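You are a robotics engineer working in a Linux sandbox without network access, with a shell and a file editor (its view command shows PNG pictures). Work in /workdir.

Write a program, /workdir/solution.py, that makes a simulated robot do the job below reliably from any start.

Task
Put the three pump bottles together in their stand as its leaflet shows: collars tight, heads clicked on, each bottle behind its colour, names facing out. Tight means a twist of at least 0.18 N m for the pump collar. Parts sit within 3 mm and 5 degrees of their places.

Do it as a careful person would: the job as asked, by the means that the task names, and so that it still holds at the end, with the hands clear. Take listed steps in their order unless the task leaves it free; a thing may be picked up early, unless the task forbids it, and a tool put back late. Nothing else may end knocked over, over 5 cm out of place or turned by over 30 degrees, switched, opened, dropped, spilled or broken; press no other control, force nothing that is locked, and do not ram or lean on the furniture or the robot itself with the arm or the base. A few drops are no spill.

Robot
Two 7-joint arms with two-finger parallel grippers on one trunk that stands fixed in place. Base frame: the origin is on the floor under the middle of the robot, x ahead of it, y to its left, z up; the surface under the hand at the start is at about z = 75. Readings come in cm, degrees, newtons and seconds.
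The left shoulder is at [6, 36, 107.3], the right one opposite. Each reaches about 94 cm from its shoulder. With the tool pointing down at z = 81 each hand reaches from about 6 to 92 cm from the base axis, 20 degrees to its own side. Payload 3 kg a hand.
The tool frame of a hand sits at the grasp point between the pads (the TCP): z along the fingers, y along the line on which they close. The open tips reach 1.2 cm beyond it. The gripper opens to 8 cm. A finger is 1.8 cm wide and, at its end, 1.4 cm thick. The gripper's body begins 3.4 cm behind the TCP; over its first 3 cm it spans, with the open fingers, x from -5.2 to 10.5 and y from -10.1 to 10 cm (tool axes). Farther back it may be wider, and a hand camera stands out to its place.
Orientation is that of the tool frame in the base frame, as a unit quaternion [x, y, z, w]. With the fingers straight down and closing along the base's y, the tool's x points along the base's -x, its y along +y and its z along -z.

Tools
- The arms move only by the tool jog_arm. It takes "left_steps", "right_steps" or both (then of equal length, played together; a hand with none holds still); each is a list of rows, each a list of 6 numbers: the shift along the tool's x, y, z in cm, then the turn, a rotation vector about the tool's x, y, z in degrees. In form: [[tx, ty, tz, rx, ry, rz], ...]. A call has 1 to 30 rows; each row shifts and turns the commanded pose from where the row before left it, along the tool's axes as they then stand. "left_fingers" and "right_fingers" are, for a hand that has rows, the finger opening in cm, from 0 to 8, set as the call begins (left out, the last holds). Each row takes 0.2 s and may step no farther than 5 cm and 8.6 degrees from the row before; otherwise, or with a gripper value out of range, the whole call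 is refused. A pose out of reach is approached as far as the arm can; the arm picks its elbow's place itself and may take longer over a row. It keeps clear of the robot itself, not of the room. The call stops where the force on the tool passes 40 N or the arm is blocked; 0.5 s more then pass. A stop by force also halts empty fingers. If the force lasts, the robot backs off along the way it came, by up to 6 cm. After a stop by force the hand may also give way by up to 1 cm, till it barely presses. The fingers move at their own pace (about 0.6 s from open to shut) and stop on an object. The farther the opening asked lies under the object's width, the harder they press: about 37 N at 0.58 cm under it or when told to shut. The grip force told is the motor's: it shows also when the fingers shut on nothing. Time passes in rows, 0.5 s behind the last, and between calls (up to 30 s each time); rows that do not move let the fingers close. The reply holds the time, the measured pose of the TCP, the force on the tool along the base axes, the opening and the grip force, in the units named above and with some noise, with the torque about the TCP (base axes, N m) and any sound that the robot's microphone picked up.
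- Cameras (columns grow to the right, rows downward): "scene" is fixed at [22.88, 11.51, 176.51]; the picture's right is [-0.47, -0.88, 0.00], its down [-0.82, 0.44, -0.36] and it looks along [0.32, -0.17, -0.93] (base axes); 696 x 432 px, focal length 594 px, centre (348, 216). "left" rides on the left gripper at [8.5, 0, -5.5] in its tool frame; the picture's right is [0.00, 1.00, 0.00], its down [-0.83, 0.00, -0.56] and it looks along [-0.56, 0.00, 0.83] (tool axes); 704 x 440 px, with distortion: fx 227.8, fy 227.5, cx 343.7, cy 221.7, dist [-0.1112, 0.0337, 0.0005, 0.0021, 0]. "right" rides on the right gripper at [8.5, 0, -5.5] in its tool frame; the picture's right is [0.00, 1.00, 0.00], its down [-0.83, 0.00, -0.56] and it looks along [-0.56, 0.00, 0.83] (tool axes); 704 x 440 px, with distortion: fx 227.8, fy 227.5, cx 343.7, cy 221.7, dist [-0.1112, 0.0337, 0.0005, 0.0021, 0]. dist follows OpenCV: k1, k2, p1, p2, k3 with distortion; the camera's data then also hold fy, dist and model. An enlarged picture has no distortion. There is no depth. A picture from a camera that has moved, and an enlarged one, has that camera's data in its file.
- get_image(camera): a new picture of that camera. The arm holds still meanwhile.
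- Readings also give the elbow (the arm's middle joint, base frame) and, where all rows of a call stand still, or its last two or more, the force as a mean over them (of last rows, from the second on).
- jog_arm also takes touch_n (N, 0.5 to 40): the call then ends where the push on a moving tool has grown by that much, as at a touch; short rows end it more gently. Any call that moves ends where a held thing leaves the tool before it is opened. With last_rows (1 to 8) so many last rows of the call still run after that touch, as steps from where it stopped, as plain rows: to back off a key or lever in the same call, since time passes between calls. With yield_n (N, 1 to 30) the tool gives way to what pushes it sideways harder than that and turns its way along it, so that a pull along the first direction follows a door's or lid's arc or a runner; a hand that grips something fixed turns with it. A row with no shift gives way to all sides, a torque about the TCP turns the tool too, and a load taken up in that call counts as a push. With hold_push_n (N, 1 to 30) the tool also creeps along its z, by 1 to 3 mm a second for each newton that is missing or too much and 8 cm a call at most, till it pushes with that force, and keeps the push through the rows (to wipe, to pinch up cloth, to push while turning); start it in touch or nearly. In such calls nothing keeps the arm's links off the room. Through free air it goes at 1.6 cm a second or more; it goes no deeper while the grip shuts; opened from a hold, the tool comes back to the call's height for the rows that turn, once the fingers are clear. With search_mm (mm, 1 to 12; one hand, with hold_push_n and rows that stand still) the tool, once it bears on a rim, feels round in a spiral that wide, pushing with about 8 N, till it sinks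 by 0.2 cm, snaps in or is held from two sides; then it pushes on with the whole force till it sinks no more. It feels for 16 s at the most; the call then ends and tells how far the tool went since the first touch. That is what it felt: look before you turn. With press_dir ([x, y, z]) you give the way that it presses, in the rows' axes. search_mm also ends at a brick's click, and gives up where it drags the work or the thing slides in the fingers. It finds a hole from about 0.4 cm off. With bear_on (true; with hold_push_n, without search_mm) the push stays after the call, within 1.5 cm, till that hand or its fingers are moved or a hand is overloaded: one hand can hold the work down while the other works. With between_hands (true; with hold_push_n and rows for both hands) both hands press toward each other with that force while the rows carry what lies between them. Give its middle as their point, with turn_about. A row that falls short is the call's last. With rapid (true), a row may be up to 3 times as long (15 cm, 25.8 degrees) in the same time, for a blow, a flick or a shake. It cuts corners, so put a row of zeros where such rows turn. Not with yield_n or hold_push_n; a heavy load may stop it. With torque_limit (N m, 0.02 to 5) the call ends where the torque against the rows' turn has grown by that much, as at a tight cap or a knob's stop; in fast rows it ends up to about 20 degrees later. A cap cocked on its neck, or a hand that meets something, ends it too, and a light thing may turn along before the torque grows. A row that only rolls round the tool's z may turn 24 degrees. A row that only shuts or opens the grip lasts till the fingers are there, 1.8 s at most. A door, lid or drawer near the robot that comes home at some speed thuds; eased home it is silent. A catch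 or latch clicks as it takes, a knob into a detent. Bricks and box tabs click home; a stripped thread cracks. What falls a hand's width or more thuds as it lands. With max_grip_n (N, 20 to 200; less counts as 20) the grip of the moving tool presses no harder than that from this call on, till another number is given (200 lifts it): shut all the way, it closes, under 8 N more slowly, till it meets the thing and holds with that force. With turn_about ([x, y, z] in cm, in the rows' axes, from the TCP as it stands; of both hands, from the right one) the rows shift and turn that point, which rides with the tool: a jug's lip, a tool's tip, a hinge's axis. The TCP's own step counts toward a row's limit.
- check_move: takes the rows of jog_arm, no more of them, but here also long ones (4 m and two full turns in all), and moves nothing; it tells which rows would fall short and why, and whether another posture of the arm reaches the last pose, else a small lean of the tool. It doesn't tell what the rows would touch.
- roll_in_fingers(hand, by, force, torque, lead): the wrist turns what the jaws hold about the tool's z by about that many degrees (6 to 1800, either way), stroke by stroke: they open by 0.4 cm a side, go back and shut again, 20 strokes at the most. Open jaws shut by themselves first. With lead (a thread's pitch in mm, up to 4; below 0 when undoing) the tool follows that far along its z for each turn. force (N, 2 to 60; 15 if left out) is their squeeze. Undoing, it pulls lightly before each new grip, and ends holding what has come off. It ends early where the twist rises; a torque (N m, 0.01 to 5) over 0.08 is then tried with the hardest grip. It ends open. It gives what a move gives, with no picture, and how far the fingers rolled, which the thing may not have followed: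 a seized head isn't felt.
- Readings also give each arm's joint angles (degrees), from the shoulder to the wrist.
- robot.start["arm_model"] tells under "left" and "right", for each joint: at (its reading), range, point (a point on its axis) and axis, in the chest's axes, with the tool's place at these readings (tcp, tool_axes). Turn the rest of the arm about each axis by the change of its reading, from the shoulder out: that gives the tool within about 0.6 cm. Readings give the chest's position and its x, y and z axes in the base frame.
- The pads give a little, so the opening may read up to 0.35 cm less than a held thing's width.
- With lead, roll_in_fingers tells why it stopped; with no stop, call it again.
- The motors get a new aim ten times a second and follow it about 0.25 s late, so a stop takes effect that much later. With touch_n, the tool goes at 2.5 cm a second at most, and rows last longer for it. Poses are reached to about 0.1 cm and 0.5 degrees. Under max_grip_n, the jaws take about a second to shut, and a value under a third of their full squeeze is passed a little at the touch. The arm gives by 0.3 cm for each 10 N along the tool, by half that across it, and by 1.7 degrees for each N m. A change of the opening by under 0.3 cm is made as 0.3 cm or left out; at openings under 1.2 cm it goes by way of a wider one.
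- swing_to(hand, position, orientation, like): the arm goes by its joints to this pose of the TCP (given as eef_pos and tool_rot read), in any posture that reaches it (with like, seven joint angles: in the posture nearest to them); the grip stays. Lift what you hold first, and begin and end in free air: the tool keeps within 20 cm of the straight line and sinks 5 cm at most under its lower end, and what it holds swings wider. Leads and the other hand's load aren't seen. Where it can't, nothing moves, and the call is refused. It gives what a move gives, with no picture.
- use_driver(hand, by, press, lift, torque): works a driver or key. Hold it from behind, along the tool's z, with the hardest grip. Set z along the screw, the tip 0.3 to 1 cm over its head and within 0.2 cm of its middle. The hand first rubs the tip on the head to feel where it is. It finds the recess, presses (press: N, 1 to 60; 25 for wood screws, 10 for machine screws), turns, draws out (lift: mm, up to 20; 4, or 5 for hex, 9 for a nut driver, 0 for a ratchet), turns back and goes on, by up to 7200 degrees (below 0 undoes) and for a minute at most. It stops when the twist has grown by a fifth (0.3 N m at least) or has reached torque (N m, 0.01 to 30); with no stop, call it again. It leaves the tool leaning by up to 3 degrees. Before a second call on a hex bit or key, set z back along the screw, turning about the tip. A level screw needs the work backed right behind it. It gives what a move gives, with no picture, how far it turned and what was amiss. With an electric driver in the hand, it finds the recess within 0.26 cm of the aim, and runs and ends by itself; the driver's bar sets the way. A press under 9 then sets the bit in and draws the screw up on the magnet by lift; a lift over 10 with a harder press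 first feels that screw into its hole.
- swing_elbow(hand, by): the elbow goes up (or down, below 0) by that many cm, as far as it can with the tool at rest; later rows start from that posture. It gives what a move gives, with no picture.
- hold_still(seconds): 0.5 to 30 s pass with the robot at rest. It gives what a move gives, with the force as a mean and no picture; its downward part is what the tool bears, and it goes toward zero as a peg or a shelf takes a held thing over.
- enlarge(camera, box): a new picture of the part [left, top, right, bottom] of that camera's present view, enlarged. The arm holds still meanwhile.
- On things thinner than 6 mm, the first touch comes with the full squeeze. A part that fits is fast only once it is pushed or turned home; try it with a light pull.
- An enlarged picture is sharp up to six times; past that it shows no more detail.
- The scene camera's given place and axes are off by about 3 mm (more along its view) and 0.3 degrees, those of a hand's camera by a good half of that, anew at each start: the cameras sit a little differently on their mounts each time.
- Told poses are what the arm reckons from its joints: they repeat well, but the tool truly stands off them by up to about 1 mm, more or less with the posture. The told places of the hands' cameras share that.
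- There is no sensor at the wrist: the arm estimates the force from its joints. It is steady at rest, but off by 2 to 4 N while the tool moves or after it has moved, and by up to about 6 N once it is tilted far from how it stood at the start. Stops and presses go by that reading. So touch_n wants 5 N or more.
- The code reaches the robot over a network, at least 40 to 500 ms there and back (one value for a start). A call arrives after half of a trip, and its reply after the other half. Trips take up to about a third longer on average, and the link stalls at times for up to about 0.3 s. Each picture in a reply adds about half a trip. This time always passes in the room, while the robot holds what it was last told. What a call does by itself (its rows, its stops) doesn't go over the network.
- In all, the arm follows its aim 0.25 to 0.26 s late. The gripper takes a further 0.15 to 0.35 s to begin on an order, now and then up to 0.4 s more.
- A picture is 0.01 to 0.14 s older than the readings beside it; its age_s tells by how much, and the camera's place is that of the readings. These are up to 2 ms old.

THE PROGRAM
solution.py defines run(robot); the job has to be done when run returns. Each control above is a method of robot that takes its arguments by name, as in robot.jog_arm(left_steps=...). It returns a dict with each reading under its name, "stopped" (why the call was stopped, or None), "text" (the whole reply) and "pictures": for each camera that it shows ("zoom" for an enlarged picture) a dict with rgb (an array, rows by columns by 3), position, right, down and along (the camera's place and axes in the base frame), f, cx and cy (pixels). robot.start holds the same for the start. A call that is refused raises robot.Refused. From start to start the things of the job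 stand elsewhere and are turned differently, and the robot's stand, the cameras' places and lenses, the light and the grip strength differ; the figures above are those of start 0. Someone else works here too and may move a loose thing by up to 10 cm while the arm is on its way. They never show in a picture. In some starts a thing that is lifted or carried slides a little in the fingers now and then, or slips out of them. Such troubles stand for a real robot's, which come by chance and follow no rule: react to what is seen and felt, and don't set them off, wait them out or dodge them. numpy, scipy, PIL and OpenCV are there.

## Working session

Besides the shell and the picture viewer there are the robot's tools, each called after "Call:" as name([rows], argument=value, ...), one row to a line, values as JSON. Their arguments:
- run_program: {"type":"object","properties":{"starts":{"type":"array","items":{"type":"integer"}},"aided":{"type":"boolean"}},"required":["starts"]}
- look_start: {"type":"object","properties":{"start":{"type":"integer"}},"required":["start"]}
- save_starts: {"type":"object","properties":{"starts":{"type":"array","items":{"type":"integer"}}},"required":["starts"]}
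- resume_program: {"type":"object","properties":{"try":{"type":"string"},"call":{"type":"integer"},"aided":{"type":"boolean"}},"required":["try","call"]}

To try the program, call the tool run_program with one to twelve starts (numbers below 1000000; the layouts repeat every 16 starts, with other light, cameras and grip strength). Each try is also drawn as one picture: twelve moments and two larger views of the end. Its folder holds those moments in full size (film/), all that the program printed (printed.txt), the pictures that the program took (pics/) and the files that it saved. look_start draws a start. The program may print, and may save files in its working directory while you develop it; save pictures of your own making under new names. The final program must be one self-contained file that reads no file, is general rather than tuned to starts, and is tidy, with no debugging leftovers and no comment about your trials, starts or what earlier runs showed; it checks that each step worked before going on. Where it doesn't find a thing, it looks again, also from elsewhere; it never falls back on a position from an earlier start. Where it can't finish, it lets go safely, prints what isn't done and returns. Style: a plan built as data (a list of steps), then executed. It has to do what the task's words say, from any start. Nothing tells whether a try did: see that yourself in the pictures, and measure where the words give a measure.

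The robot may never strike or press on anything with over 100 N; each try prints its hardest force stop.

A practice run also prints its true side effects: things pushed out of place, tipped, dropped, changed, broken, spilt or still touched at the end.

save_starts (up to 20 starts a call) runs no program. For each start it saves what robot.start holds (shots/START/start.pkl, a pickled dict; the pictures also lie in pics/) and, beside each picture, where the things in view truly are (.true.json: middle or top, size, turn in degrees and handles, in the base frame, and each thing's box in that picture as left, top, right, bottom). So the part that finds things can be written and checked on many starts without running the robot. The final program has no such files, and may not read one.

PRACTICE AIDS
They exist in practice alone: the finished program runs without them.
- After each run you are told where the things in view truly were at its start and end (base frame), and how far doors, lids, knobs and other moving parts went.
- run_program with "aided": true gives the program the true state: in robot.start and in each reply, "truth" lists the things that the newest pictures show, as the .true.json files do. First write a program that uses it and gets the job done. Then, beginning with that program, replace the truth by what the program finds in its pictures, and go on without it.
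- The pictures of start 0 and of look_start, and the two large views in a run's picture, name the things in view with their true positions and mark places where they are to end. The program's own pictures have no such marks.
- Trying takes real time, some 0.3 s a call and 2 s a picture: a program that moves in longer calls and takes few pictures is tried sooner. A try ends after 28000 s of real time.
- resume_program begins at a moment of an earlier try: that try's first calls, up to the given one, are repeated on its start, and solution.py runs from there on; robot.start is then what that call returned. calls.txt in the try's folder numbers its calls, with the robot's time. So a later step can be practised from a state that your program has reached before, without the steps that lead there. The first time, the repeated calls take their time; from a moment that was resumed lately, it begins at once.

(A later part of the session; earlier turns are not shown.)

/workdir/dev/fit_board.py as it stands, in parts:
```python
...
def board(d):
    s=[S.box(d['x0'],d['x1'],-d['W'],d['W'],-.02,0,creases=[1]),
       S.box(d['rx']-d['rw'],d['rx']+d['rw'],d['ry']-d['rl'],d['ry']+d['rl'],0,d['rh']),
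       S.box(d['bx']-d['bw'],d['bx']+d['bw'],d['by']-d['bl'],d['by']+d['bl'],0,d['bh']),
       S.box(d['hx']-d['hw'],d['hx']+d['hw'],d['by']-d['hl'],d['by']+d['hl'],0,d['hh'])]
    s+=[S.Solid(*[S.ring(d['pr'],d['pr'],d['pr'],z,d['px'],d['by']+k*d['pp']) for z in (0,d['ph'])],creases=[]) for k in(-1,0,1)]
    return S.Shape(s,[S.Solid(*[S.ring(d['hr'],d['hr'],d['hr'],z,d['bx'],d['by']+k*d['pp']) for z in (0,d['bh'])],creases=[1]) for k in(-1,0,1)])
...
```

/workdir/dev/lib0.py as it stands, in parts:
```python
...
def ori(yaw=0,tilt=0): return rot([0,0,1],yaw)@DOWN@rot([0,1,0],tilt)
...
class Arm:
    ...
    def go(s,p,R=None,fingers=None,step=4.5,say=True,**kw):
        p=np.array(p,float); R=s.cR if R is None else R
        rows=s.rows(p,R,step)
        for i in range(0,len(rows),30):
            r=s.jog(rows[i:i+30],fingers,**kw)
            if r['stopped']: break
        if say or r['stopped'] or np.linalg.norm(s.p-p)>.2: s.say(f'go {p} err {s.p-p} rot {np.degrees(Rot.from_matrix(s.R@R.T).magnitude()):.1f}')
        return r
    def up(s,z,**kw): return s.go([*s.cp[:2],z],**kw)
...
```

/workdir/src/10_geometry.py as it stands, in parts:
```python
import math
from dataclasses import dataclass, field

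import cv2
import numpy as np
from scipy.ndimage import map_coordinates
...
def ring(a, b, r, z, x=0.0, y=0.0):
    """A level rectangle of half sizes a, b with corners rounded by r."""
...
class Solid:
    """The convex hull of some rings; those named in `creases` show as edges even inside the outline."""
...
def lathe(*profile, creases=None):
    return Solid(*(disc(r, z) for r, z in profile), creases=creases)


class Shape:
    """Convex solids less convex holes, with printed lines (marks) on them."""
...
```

View /workdir/v/a.png

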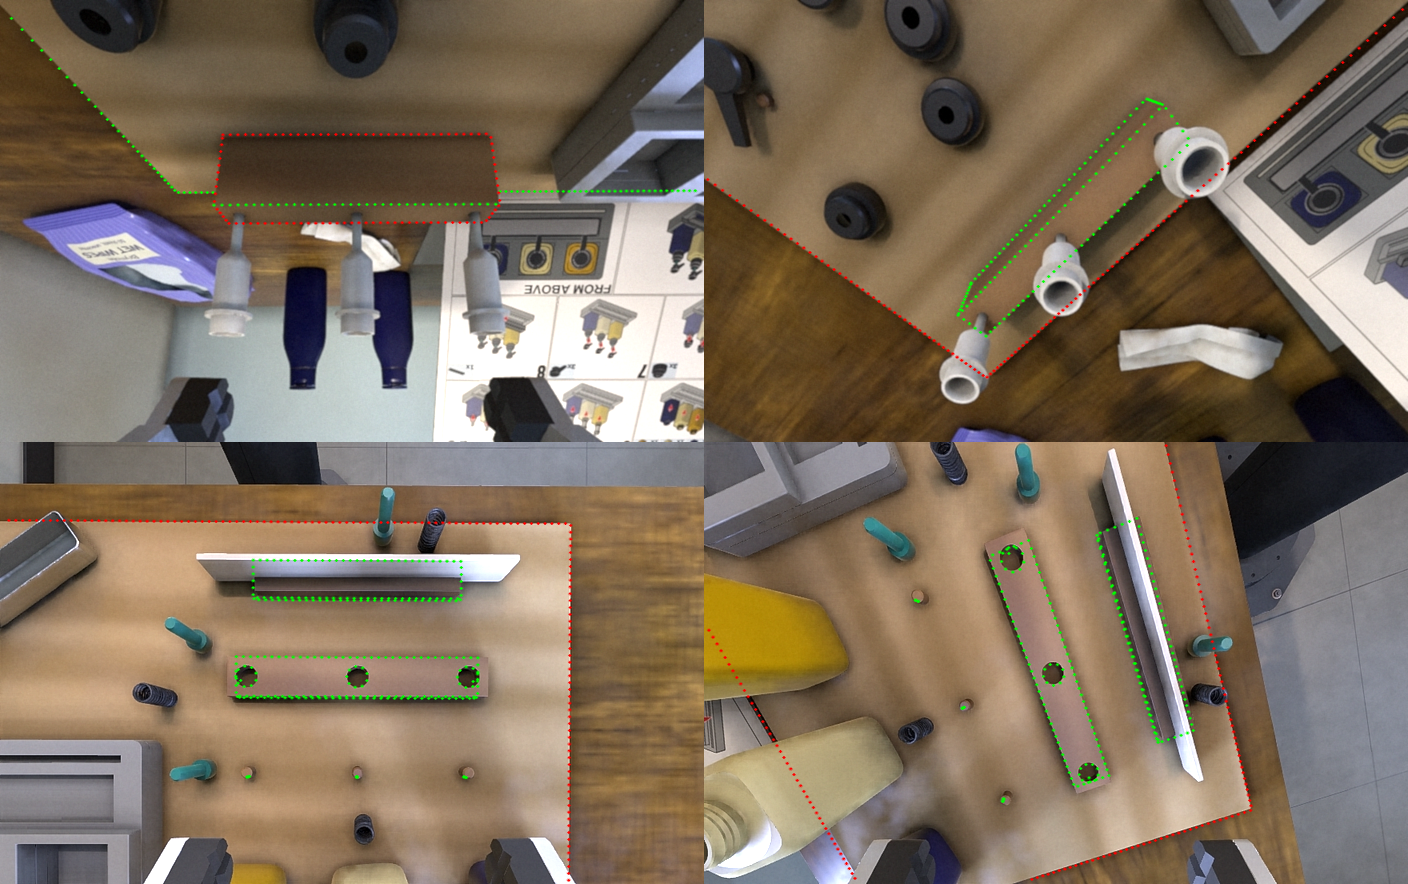

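```bash
cd /workdir && python3 - <<'EOF'
import pickle,numpy as np
np.set_printoptions(precision=2,suppress=True,linewidth=160)
r=pickle.load(open('shots/0/start.pkl','rb'))
print([k for k in r]); m=r['arm_model']['left']
for k,v in m.items():
    if isinstance(v,list) and isinstance(v[0],dict):
        for j in v: print(j)
    else: print(k,v)
print(r['arm_model']['right']['joints'][6] if 'joints' in m else '')
for k in range(16):
    r=pickle.load(open(f'shots/{k}/start.pkl','rb')); print(k,r['left_eef_pos'],r['right_eef_pos'],r['left_tool_rot'],r['chest position'])
EOF
grep -h -i "check\|would" runs/*/log.txt runs/*/printed.txt | head -5
```

```text
['stopped', 'text', 'time_s', 'left_eef_pos', 'left_tool_rot', 'left_wrist_force', 'left_torque', 'left_grip_width', 'left_finger_force', 'left_joint angles', 'left_elbow', 'right_eef_pos', 'right_tool_rot', 'right_wrist_force', 'right_torque', 'right_grip_width', 'right_finger_force', 'right_joint angles', 'right_elbow', 'chest position', 'chest axes', 'pictures', 'arm_model']
at [6.34, -4.62, 7.19, 127.67, 0.64, 56.98, 13.11]
range [[-164.0, 164.0], [-99.0, 99.0], [-164.0, 164.0], [6.0, 174.0], [-164.0, 164.0], [-33.0, 179.0], [-209.0, 119.0]]
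point [[6.0, 36.0, 0.0], [6.0, 36.0, 0.0], [3.47, 36.28, 31.5], [11.47, 34.35, 32.16], [47.16, 25.92, 18.11], [47.16, 25.92, 18.11], [55.72, 23.93, 7.4]]
axis [[0.0, 0.0, -1.0], [0.1104, 0.9939, 0.0], [0.08, -0.0089, -0.9968], [0.2336, 0.9723, 0.0101], [-0.816, 0.1904, 0.5459], [0.2276, 0.9738, 0.0006], [0.0009, -0.0009, 1.0]]
slides [False, False, False, False, False, False, False]
tcp [55.71, 23.94, -2.6]
tool_axes [[-1.0, 0.0007, 0.0009], [0.0007, 1.0, 0.0009], [-0.0009, 0.0009, -1.0]]

0 [55.72, 23.94, 104.71] [56.34, -24.12, 108.53] [0.001, 1.0, 0.0, 0.0] [0.01, -0.0, 107.32]
1 [55.49, 21.78, 109.21] [51.0, -22.47, 100.93] [0.0, 1.0, 0.0, 0.0] [0.01, 0.01, 107.29]
2 [57.6, 31.56, 106.63] [55.13, -13.86, 103.19] [0.0, 1.0, 0.0, 0.0] [0.0, -0.0, 107.31]
3 [53.92, 27.67, 111.45] [58.46, -17.24, 109.54] [0.0, 1.0, 0.0, 0.0] [-0.01, 0.03, 107.31]
4 [50.15, 20.88, 103.97] [52.64, -33.81, 102.83] [0.001, 1.0, 0.0, -0.001] [-0.01, 0.0, 107.3]
5 [51.51, 38.85, 101.1] [55.9, -12.43, 109.68] [0.0, 1.0, 0.0, 0.0] [-0.02, -0.01, 107.28]
6 [57.21, 28.75, 101.12] [64.86, -16.22, 101.98] [0.001, 1.0, 0.0, -0.001] [-0.01, 0.0, 107.29]
7 [46.47, 24.87, 102.48] [57.08, -12.5, 101.31] [0.001, 1.0, 0.0, 0.0] [-0.01, -0.0, 107.3]
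8 [49.05, 18.58, 105.91] [56.1, -20.01, 104.89] [0.0, 1.0, 0.0, 0.0] [0.03, -0.01, 107.3]
9 [50.4, 12.63, 109.04] [45.04, -30.42, 102.3] [0.0, 1.0, 0.0, 0.0] [-0.01, -0.0, 107.29]
10 [51.97, 24.9, 111.72] [58.98, -19.88, 104.57] [0.0, 1.0, 0.0, 0.0] [0.0, -0.0, 107.3]
11 [41.29, 33.52, 103.92] [62.76, -17.43, 107.65] [0.002, 1.0, -0.001, 0.001] [-0.01, -0.01, 107.3]
12 [44.69, 25.28, 103.77] [55.31, -19.97, 102.17] [0.001, 1.0, 0.0, -0.001] [0.01, 0.02, 107.29]
13 [59.2, 30.55, 102.7] [65.66, -20.51, 111.57] [0.0, 1.0, 0.0, 0.0] [-0.0, -0.02, 107.3]
14 [48.89, 31.8, 111.32] [68.03, -16.31, 109.3] [0.0, 1.0, 0.0, 0.0] [-0.02, -0.0, 107.3]
15 [43.02, 28.03, 101.35] [59.39, -16.78, 106.88] [0.001, 1.0, 0.0, 0.0] [-0.01, 0.01, 107.31]
{'stopped': None, 'text': 'right hand would fall short: row 1 (row 1: the arm is stretched; short by 0.1 cm and 21.0 degrees; no clear posture reaches the last pose from here)', 'right hand would fall short': 'row 1 (row 1: the arm is stretched; short by 0.1 cm and 21.0 degrees; no clear posture reaches the last pose from here)', 'truth': [{'name': 'refill bottle', 'centre': [66.0, 8.5, 82.4], 'size': [5.2, 5.2, 12.4], 'yaw': -90.0, 'tilt': 0, 'foot_top_z': [76.2, 88.6]}, {'name': 'pump chamber', 'centre': [66.0, -26.5, 82.5], 'size': [2.6, 2.6, 12.6], 'yaw': -90.0, 'tilt': 0, 'foot_top_z': [76.2, 88.8]}, {'name': 'pump spring', 'centre': [51.9, 2.8, 77.7], 'size': [1.3, 1.2, 3.0], 'yaw': -165.0, 'tilt': 0, 'foot_top_z': [76.2, 79.2]}, {'name': 'pump piston', 'centre': [56.8, 5.5, 78.3], 'size': [1.4, 1.4, 4.2], 'yaw': -48.0, 'tilt': 0, 'foot_top_z': [76.2, 80.4]}, {'name': 'refill bottle', 'centre': [66.0, 16.9, 82.4], 'size': [5.2, 5.2, 12.4], 'yaw': -86.0, 'tilt': 0, 'foot_top_z': [76.2, 88.6]}, {'name': 'pump chamber', 'centre': [66.0, -34.0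, 82.5], 'size': [2.6, 2.6, 12.6], 'yaw': -90.0, 'tilt': 0, 'foot_top_z': [76.2, 88.8]}, {'name': 'pump spring', 'centre': [41.2, 20.8, 77.7], 'size': [1.3, 1.2, 3.0], 'yaw': 23.0, 'tilt': 0, 'foot_top_z': [76.2, 79.2]}, {'name': 'pump piston', 'centre': [40.6, 17.7, 78.3], 'size': [1.4, 1.4, 4.2], 'yaw': -146.0, 'tilt': 0, 'foot_top_z': [76.2, 80.4]}, {'name': 'refill bottle', 'centre': [65.5, 26.5, 82.4], 'size': [5.2, 5.2, 12.4], 'yaw': -82.0, 'tilt': 0, 'foot_top_z': [76.2, 88.6]}, {'name': 'pump chamber', 'centre': [66.0, -41.5, 82.5], 'size': [2.6, 2.6, 12.6], 'yaw': -90.0, 'tilt': 0, 'foot_top_z': [76.2, 88.8]}, {'name': 'pump spring', 'centre': [60.6, 16.4, 77.7], 'size': [1.3, 1.2, 3.0], 'yaw': 20.0, 'tilt': 0, 'foot_top_z': [76.2, 79.2]}, {'name': 'pump piston', 'centre': [48.1, 5.2, 78.3], 'size': [1.4, 1.4, 4.2], 'yaw': -31.0, 'tilt': 0, 'foot_top_z': [76.2, 80.4]}, {'name': 'drip tray', 'centre': [46.5, -10.5, 77.0], 'size': [19.0, 2.8, 1.7], 'yaw': -54.0, 'tilt': 0, 'foot_top_z': [76.2, 77.9]}, {'name': 'name strip', 'centre': [43.5, 16.0, 77.6], 'size': [20.0, 0.4, 2.8], 'yaw': -90.0, 'tilt': 0, 'foot_top_z': [76.2, 79.0]}, {'name': 'pump collar', 'centre': [57.0, -26.5, 77.6], 'size': [3.5, 3.5, 2.8], 'yaw': -90.0, 'tilt': 0, 'foot_top_z': [76.2, 79.0]}, {'name': 'pump head', 'centre': [47.1, -26.5, 77.2], 'size': [2.6, 5.3, 2.1], 'yaw': -90.0, 'tilt': 0, 'foot_top_z': [76.2, 78.3]}], 'pictures': {}}
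```

```bash
cd /workdir && python3 - <<'EOF'
import pickle,numpy as np
r=pickle.load(open('shots/0/start.pkl','rb'))
for k,v in r['arm_model']['right'].items(): print(k,v)
print(r['text'][:900])
EOF
ls runs/013_start8/pics/*.png
```

```text
at [7.67, -5.76, 5.46, 123.08, 0.62, 62.7, 12.85]
range [[-164.0, 164.0], [-99.0, 99.0], [-164.0, 164.0], [6.0, 174.0], [-164.0, 164.0], [-33.0, 179.0], [-209.0, 119.0]]
point [[6.0, -36.0, 0.0], [6.0, -36.0, 0.0], [2.86, -36.42, 31.44], [10.85, -34.55, 32.26], [47.78, -26.06, 21.95], [47.78, -26.06, 21.95], [56.36, -24.1, 11.24]]
axis [[0.0, 0.0, 1.0], [-0.1335, 0.9911, 0.0], [-0.0994, -0.0134, 0.995], [-0.2268, 0.9739, -0.0096], [0.8661, 0.1971, -0.4594], [-0.2219, 0.9751, 0.0], [-0.0009, -0.0002, -1.0]]
slides [False, False, False, False, False, False, False]
tcp [56.35, -24.11, 1.24]
tool_axes [[-1.0, 0.0005, 0.0009], [0.0005, 1.0, -0.0002], [-0.0009, -0.0002, -1.0]]
time_s: 0.0
left_eef_pos: [55.72, 23.94, 104.71]
left_tool_rot: [0.001, 1.0, 0.0, 0.0]
left_wrist_force: [0.0, 0.0, 0.0]
left_torque: [0.0, 0.0, 0.0]
left_grip_width: 8.0
left_finger_force: 0.0
left_joint angles: [6.3, -4.6, 7.2, 127.7, 0.6, 57.0, 13.1]
left_elbow: [11.52, 34.41, 139.5]
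right_eef_pos: [56.34, -24.12, 108.53]
right_tool_rot: [0.0, 1.0, 0.0, -0.001]
right_wrist_force: [0.0, 0.0, 0.0]
right_torque: [0.0, 0.0, 0.0]
right_grip_width: 8.0
right_finger_force: 0.0
right_joint angles: [7.7, -5.8, 5.5, 123.1, 0.6, 62.7, 12.8]
right_elbow: [10.8, -34.58, 139.62]
chest position: [0.01, -0.0, 107.32]
chest axes: [[1.0, -0.0002, 0.0], [0.0002, 1.0, 0.0], [0.0, 0.0, 1.0]]
runs/013_start8/pics/000_left.png
runs/013_start8/pics/000_right.png
runs/013_start8/pics/000_scene.png
runs/013_start8/pics/003_zoom.png
runs/013_start8/pics/004_zoom.png
runs/013_start8/pics/007_zoom.png
runs/013_start8/pics/008_zoom.png
```

```bash
cd /workdir && cat > src/20_models.py <<'EOF'


# ---------------------------------------------------------------- what the things look like (cm)

def pillar(r, x, y, z0, z1, creases=()):
    return Solid(ring(r, r, r, z0, x, y), ring(r, r, r, z1, x, y), creases=creases)


def upright_face(x, half_width, z0, z1):
    return np.array([[x, half_width, z1], [x, -half_width, z1], [x, -half_width, z0], [x, half_width, z0]])


PITCH = 7.5
TABLE_LEVEL = 75.0
BOARD_THICKNESS = 1.2

# The kit's board has its origin in the middle of its top, x away from the robot.
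BOARD = Shape([box(-16, 16, -40, 40, -BOARD_THICKNESS, 0, creases=[1]),
               box(9.3, 11.7, -33.55, -16.45, 0, 5),
               box(-6.3, -3.7, 16.2, 33.8, 0, 1.1, creases=[1])],
              [pillar(0.72, -5, 25 + k * PITCH, 0, 1.1, creases=[1]) for k in (-1, 0, 1)])
FIXTURES = Shape([box(-13.4, -12.25, 18, 32, 0, 0.8), box(-11.75, -10.6, 18, 32, 0, 0.8)]
                 + [pillar(0.35, x, y + k * PITCH, 0, 0.9) for x, y in ((1.5, 25), (-7, -25)) for k in (-1, 0, 1)])
TABLE = Shape([box(-21, 21, -65, 65, -6, -BOARD_THICKNESS)])
# The leaflet, and room for whatever else stands behind the board.
BACKDROP = Shape([Solid(upright_face(17, 21.5, -2, -1) + 4.3 * Y, upright_face(32, 21.5, -2, 25.5) + 4.3 * Y),
                  box(20, 60, -65, 26, -2, 6), box(29, 60, -65, 26, -2, 20)])

# The stand has its origin under the middle pocket, x to its back.
STAND = Shape([box(-9.0, 3.55, -11.5, 11.5, 0, 2.4, r=0.8), box(-3.35, 3.55, -11.5, 11.5, 2.39, 3.6, creases=[1])],
              [box(-2.73, 2.73, k * PITCH - 2.73, k * PITCH + 2.73, 0.8, 3.6, creases=[1]) for k in (-1, 0, 1)]
              + [box(-6.8, -3.77, -9.68, 9.68, 1.6, 2.4, creases=[1]), box(-8.03, -7.54, -10.15, 10.15, 1.6, 2.4, creases=[1])])

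# Parts have their origin in the middle of their foot, and their front toward -x.
BOTTLE = Shape([Solid(ring(2.4, 2.4, 1.1, 0), ring(2.6, 2.6, 1.2, 0.3), ring(2.6, 2.6, 1.2, 9.9), ring(2.1, 2.1, 0.95, 10.7), creases=[3]),
                lathe((1.36, 10.7), (1.36, 12.15), (1.25, 12.4), creases=[2])], [lathe((1.1, 0.8), (1.1, 12.4), creases=[1])])
CHAMBER = Shape([lathe((0.3, 0), (0.3, 7.3), creases=[]), lathe((0.3, 7.3), (0.975, 8.25), (0.975, 12.6), creases=[2]),
                 lathe((1.31, 11.4), (1.31, 11.6), creases=[1])], [lathe((0.82, 8.4), (0.82, 12.6), creases=[1])])
SPRING = Shape([lathe((0.62, 0), (0.62, 3.0), creases=[])])
PISTON = Shape([lathe((0.69, 0), (0.69, 1.1), creases=[1]), lathe((0.4, 1.1), (0.4, 4.05), (0.28, 4.2), creases=[])])
COLLAR = Shape([lathe((1.76, 0), (1.76, 1.75)), lathe((1.32, 1.75), (1.32, 2.65), (1.18, 2.8), creases=[1])],
               [lathe((0.47, 2.4), (0.47, 2.8), creases=[1]), lathe((1.42, 0), (1.42, 1.4), creases=[0])])
HEAD = Shape([lathe((0.875, 0), (0.875, 1.1), creases=[]), lathe((1.3, 1.1), (1.3, 1.95), (1.15, 2.1), creases=[0, 2]),
              Solid(upright_face(-1.1, 0.5, 1.15, 2.0), upright_face(-4.0, 0.35, 1.2, 1.75), creases=[1])])
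TRAY = Shape([box(-1.4, 1.4, -9.5, 9.5, 0, 1.7, r=0.45, creases=[1])], [box(-1.28, 1.28, -9.38, 9.38, 0.2, 1.7, creases=[])])
STRIP = Shape([box(-0.2, 0.2, -10, 10, 0, 2.8)])


# The hand, in its tool frame.
@lru_cache(maxsize=None)
def fingers_at(opening):
    solids = []
    for side in (1, -1):
        def section(half_width, thickness, z):
            return ring(half_width, thickness / 2, 0, z, 0, side * (opening + thickness) / 2)
        solids += [Solid(section(0.9, 1.55, -0.6), section(0.9, 1.45, 1.25)),
                   Solid(section(0.95, 1.7, -0.6), section(1.05, 2.65, -2.3), section(1.05, 2.65, -3.4))]
    return Shape(solids)


PALM = Shape([Solid(ring(1.9, 10.2, 0, -3.4), ring(2.7, 10.3, 0, -7), ring(2.7, 10.3, 0, -10.5)),
              box(-5.4, -2, -4.5, 4.5, -8, -4.2), box(-4.6, 4.6, -10, 10, -16, -10.5)])
CAMERA_HOUSING = Shape([box(6.5, 10.6, -1.6, 1.6, -8.5, -4.85), box(2.5, 9, -2, 2, -11, -7.5)])
# Around the flange's axis, x pointing to the forearm.
WRIST = Shape([box(-6, 16, -8, 8, -27, -15, r=5)])


def finger_lines(opening):
    """The sharp lines of its own hand that a hand camera sees."""
    lines = [np.array([[1.9, -2, -3.47], [1.9, 2, -3.47]])]
    for side in (1, -1):
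        lines += [np.array([[0.86, side * (opening / 2 + 0.95), z] for z in (-0.5, 0.9)]),
                  np.array([[0.86, side * (opening / 2 + y), 1.07] for y in (0.15, 1.3)])]
    return Shape([], marks=lines)
EOF
python3 - <<'EOF'
s=open('/workdir/src/10_geometry.py').read()
s=s.replace("from dataclasses import dataclass, field\n","from dataclasses import dataclass, field\nfrom functools import cached_property, lru_cache\nfrom itertools import product\n")
open('/workdir/src/10_geometry.py','w').write(s)
EOF
cat > dev/rec.py <<'EOF'


# ---- development harness (not part of the final program)
import pickle as _pickle, sys as _sys, time as _time, traceback as _tb
class _Rec:
    def __init__(s,robot):
        s._r=robot; s.start=robot.start; s.Refused=robot.Refused; s._f=open('replies.pkl','wb'); s.n=0; s.truth=robot.start.get('truth'); s._dump('start',{},robot.start)
    def _dump(s,name,kw,r):
        q=dict(r); q['pictures']={k:{a:b for a,b in v.items() if a!='rgb'} for k,v in r.get('pictures',{}).items()}
        _pickle.dump((name,kw,q),s._f); s._f.flush()
    def __getattr__(s,name):
        def call(**kw):
            r=getattr(s._r,name)(**kw); s.n+=1; s._dump(name,kw,r); _STATE['n']=s.n; _STATE['t']=r.get('time_s',_STATE['t'])
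            if r.get('truth') is not None: _STATE['truth']=r['truth']
            if name=='enlarge': _STATE['pic']+=1
            return r
        return call
_STATE=dict(n=0,t=0,truth=[],pic=0)
_LOG=None
def trace(*a):
    global _LOG
    if _LOG is None: _LOG=open('log.txt','w',buffering=1)
    np.set_printoptions(precision=2,suppress=True,linewidth=200)
    print(f"[{_STATE['n']} p{_STATE['pic']} {_STATE['t']:.0f}s]",*[f'{x:.2f}' if isinstance(x,float) else (f'<{x.p} yaw {x.yaw:.1f} lean {x.lean:.1f}>' if isinstance(x,Pose) else x) for x in a],file=_LOG)
_run=run
def run(robot):
    t=_time.process_time()
    try: _run(_Rec(robot) if not hasattr(robot,'replay') else robot)
    except Exception:
        trace(_tb.format_exc()); raise
    trace('cpu',_time.process_time()-t)
EOF
cat >> dev/tools.py <<'EOF'
import pickle
def replies(run):
    out=[];f=open(f'/workdir/runs/{run}/replies.pkl','rb'); zs=iter(sorted(glob.glob(f'/workdir/runs/{run}/pics/*_zoom.png'),key=lambda p:int(os.path.basename(p).split('_')[0])))
    while True:
        try: name,kw,r=pickle.load(f)
        except (EOFError,pickle.UnpicklingError): break
        if name=='enlarge': r['pictures']['zoom']['path']=next(zs,None)
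        out.append((name,kw,r))
    return out
def loaded(r):
    z=dict(r['pictures']['zoom']); z['rgb']=cv2.imread(z['path'])[...,::-1].copy(); return z
EOF
cat > dev/e8.py <<'EOF'
import pickle
def run(robot):
    f=open('replies.pkl','wb')
    def dump(name,kw,r):
        q=dict(r); q['pictures']={k:{a:b for a,b in v.items() if a!='rgb'} for k,v in r.get('pictures',{}).items()}; pickle.dump((name,kw,q),f); f.flush()
    dump('start',{},robot.start)
    R=Arm(robot,'right'); L=Arm(robot,'left')
    def box(A,b): dump('enlarge',dict(camera=A.side,box=b),robot.enlarge(camera=A.side,box=b))
    st=[t for t in robot.start['truth'] if t['name']=='refill bottle'][0]['centre']
    X=min((56,61,66,71,76),key=lambda x:abs(x-st[0])); ys=min((-14,-9,-4,1),key=lambda y:abs(y+17.5-st[1])); print(X,ys,st)
    for A,s in ((R,-1),(L,1)):
        A.up(112); A.go([48,s*22-6,112],ori(0,15)); box(A,[168,220,520,440]); box(A,[40,0,664,390])
    R.go([42,-52,110],ori(0,0))
    for A,s in ((L,1),(R,-1)):
        for y in (8,22,37):
            A.go([X-11.5,ys+s*y,103],ori(0,17)); box(A,[112,0,576,290])
        A.go([X-9,ys+s*1,90],ori(0,0)); box(A,[168,60,520,280])
        A.go([X-9,ys+s*10,92],ori(-s*70,0)); box(A,[168,60,520,280])
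        A.up(104);A.go([42,s*52,110],ori(0,0))
EOF
cat dev/lib0.py dev/e8.py > solution.py
```

```text
(no output)
```

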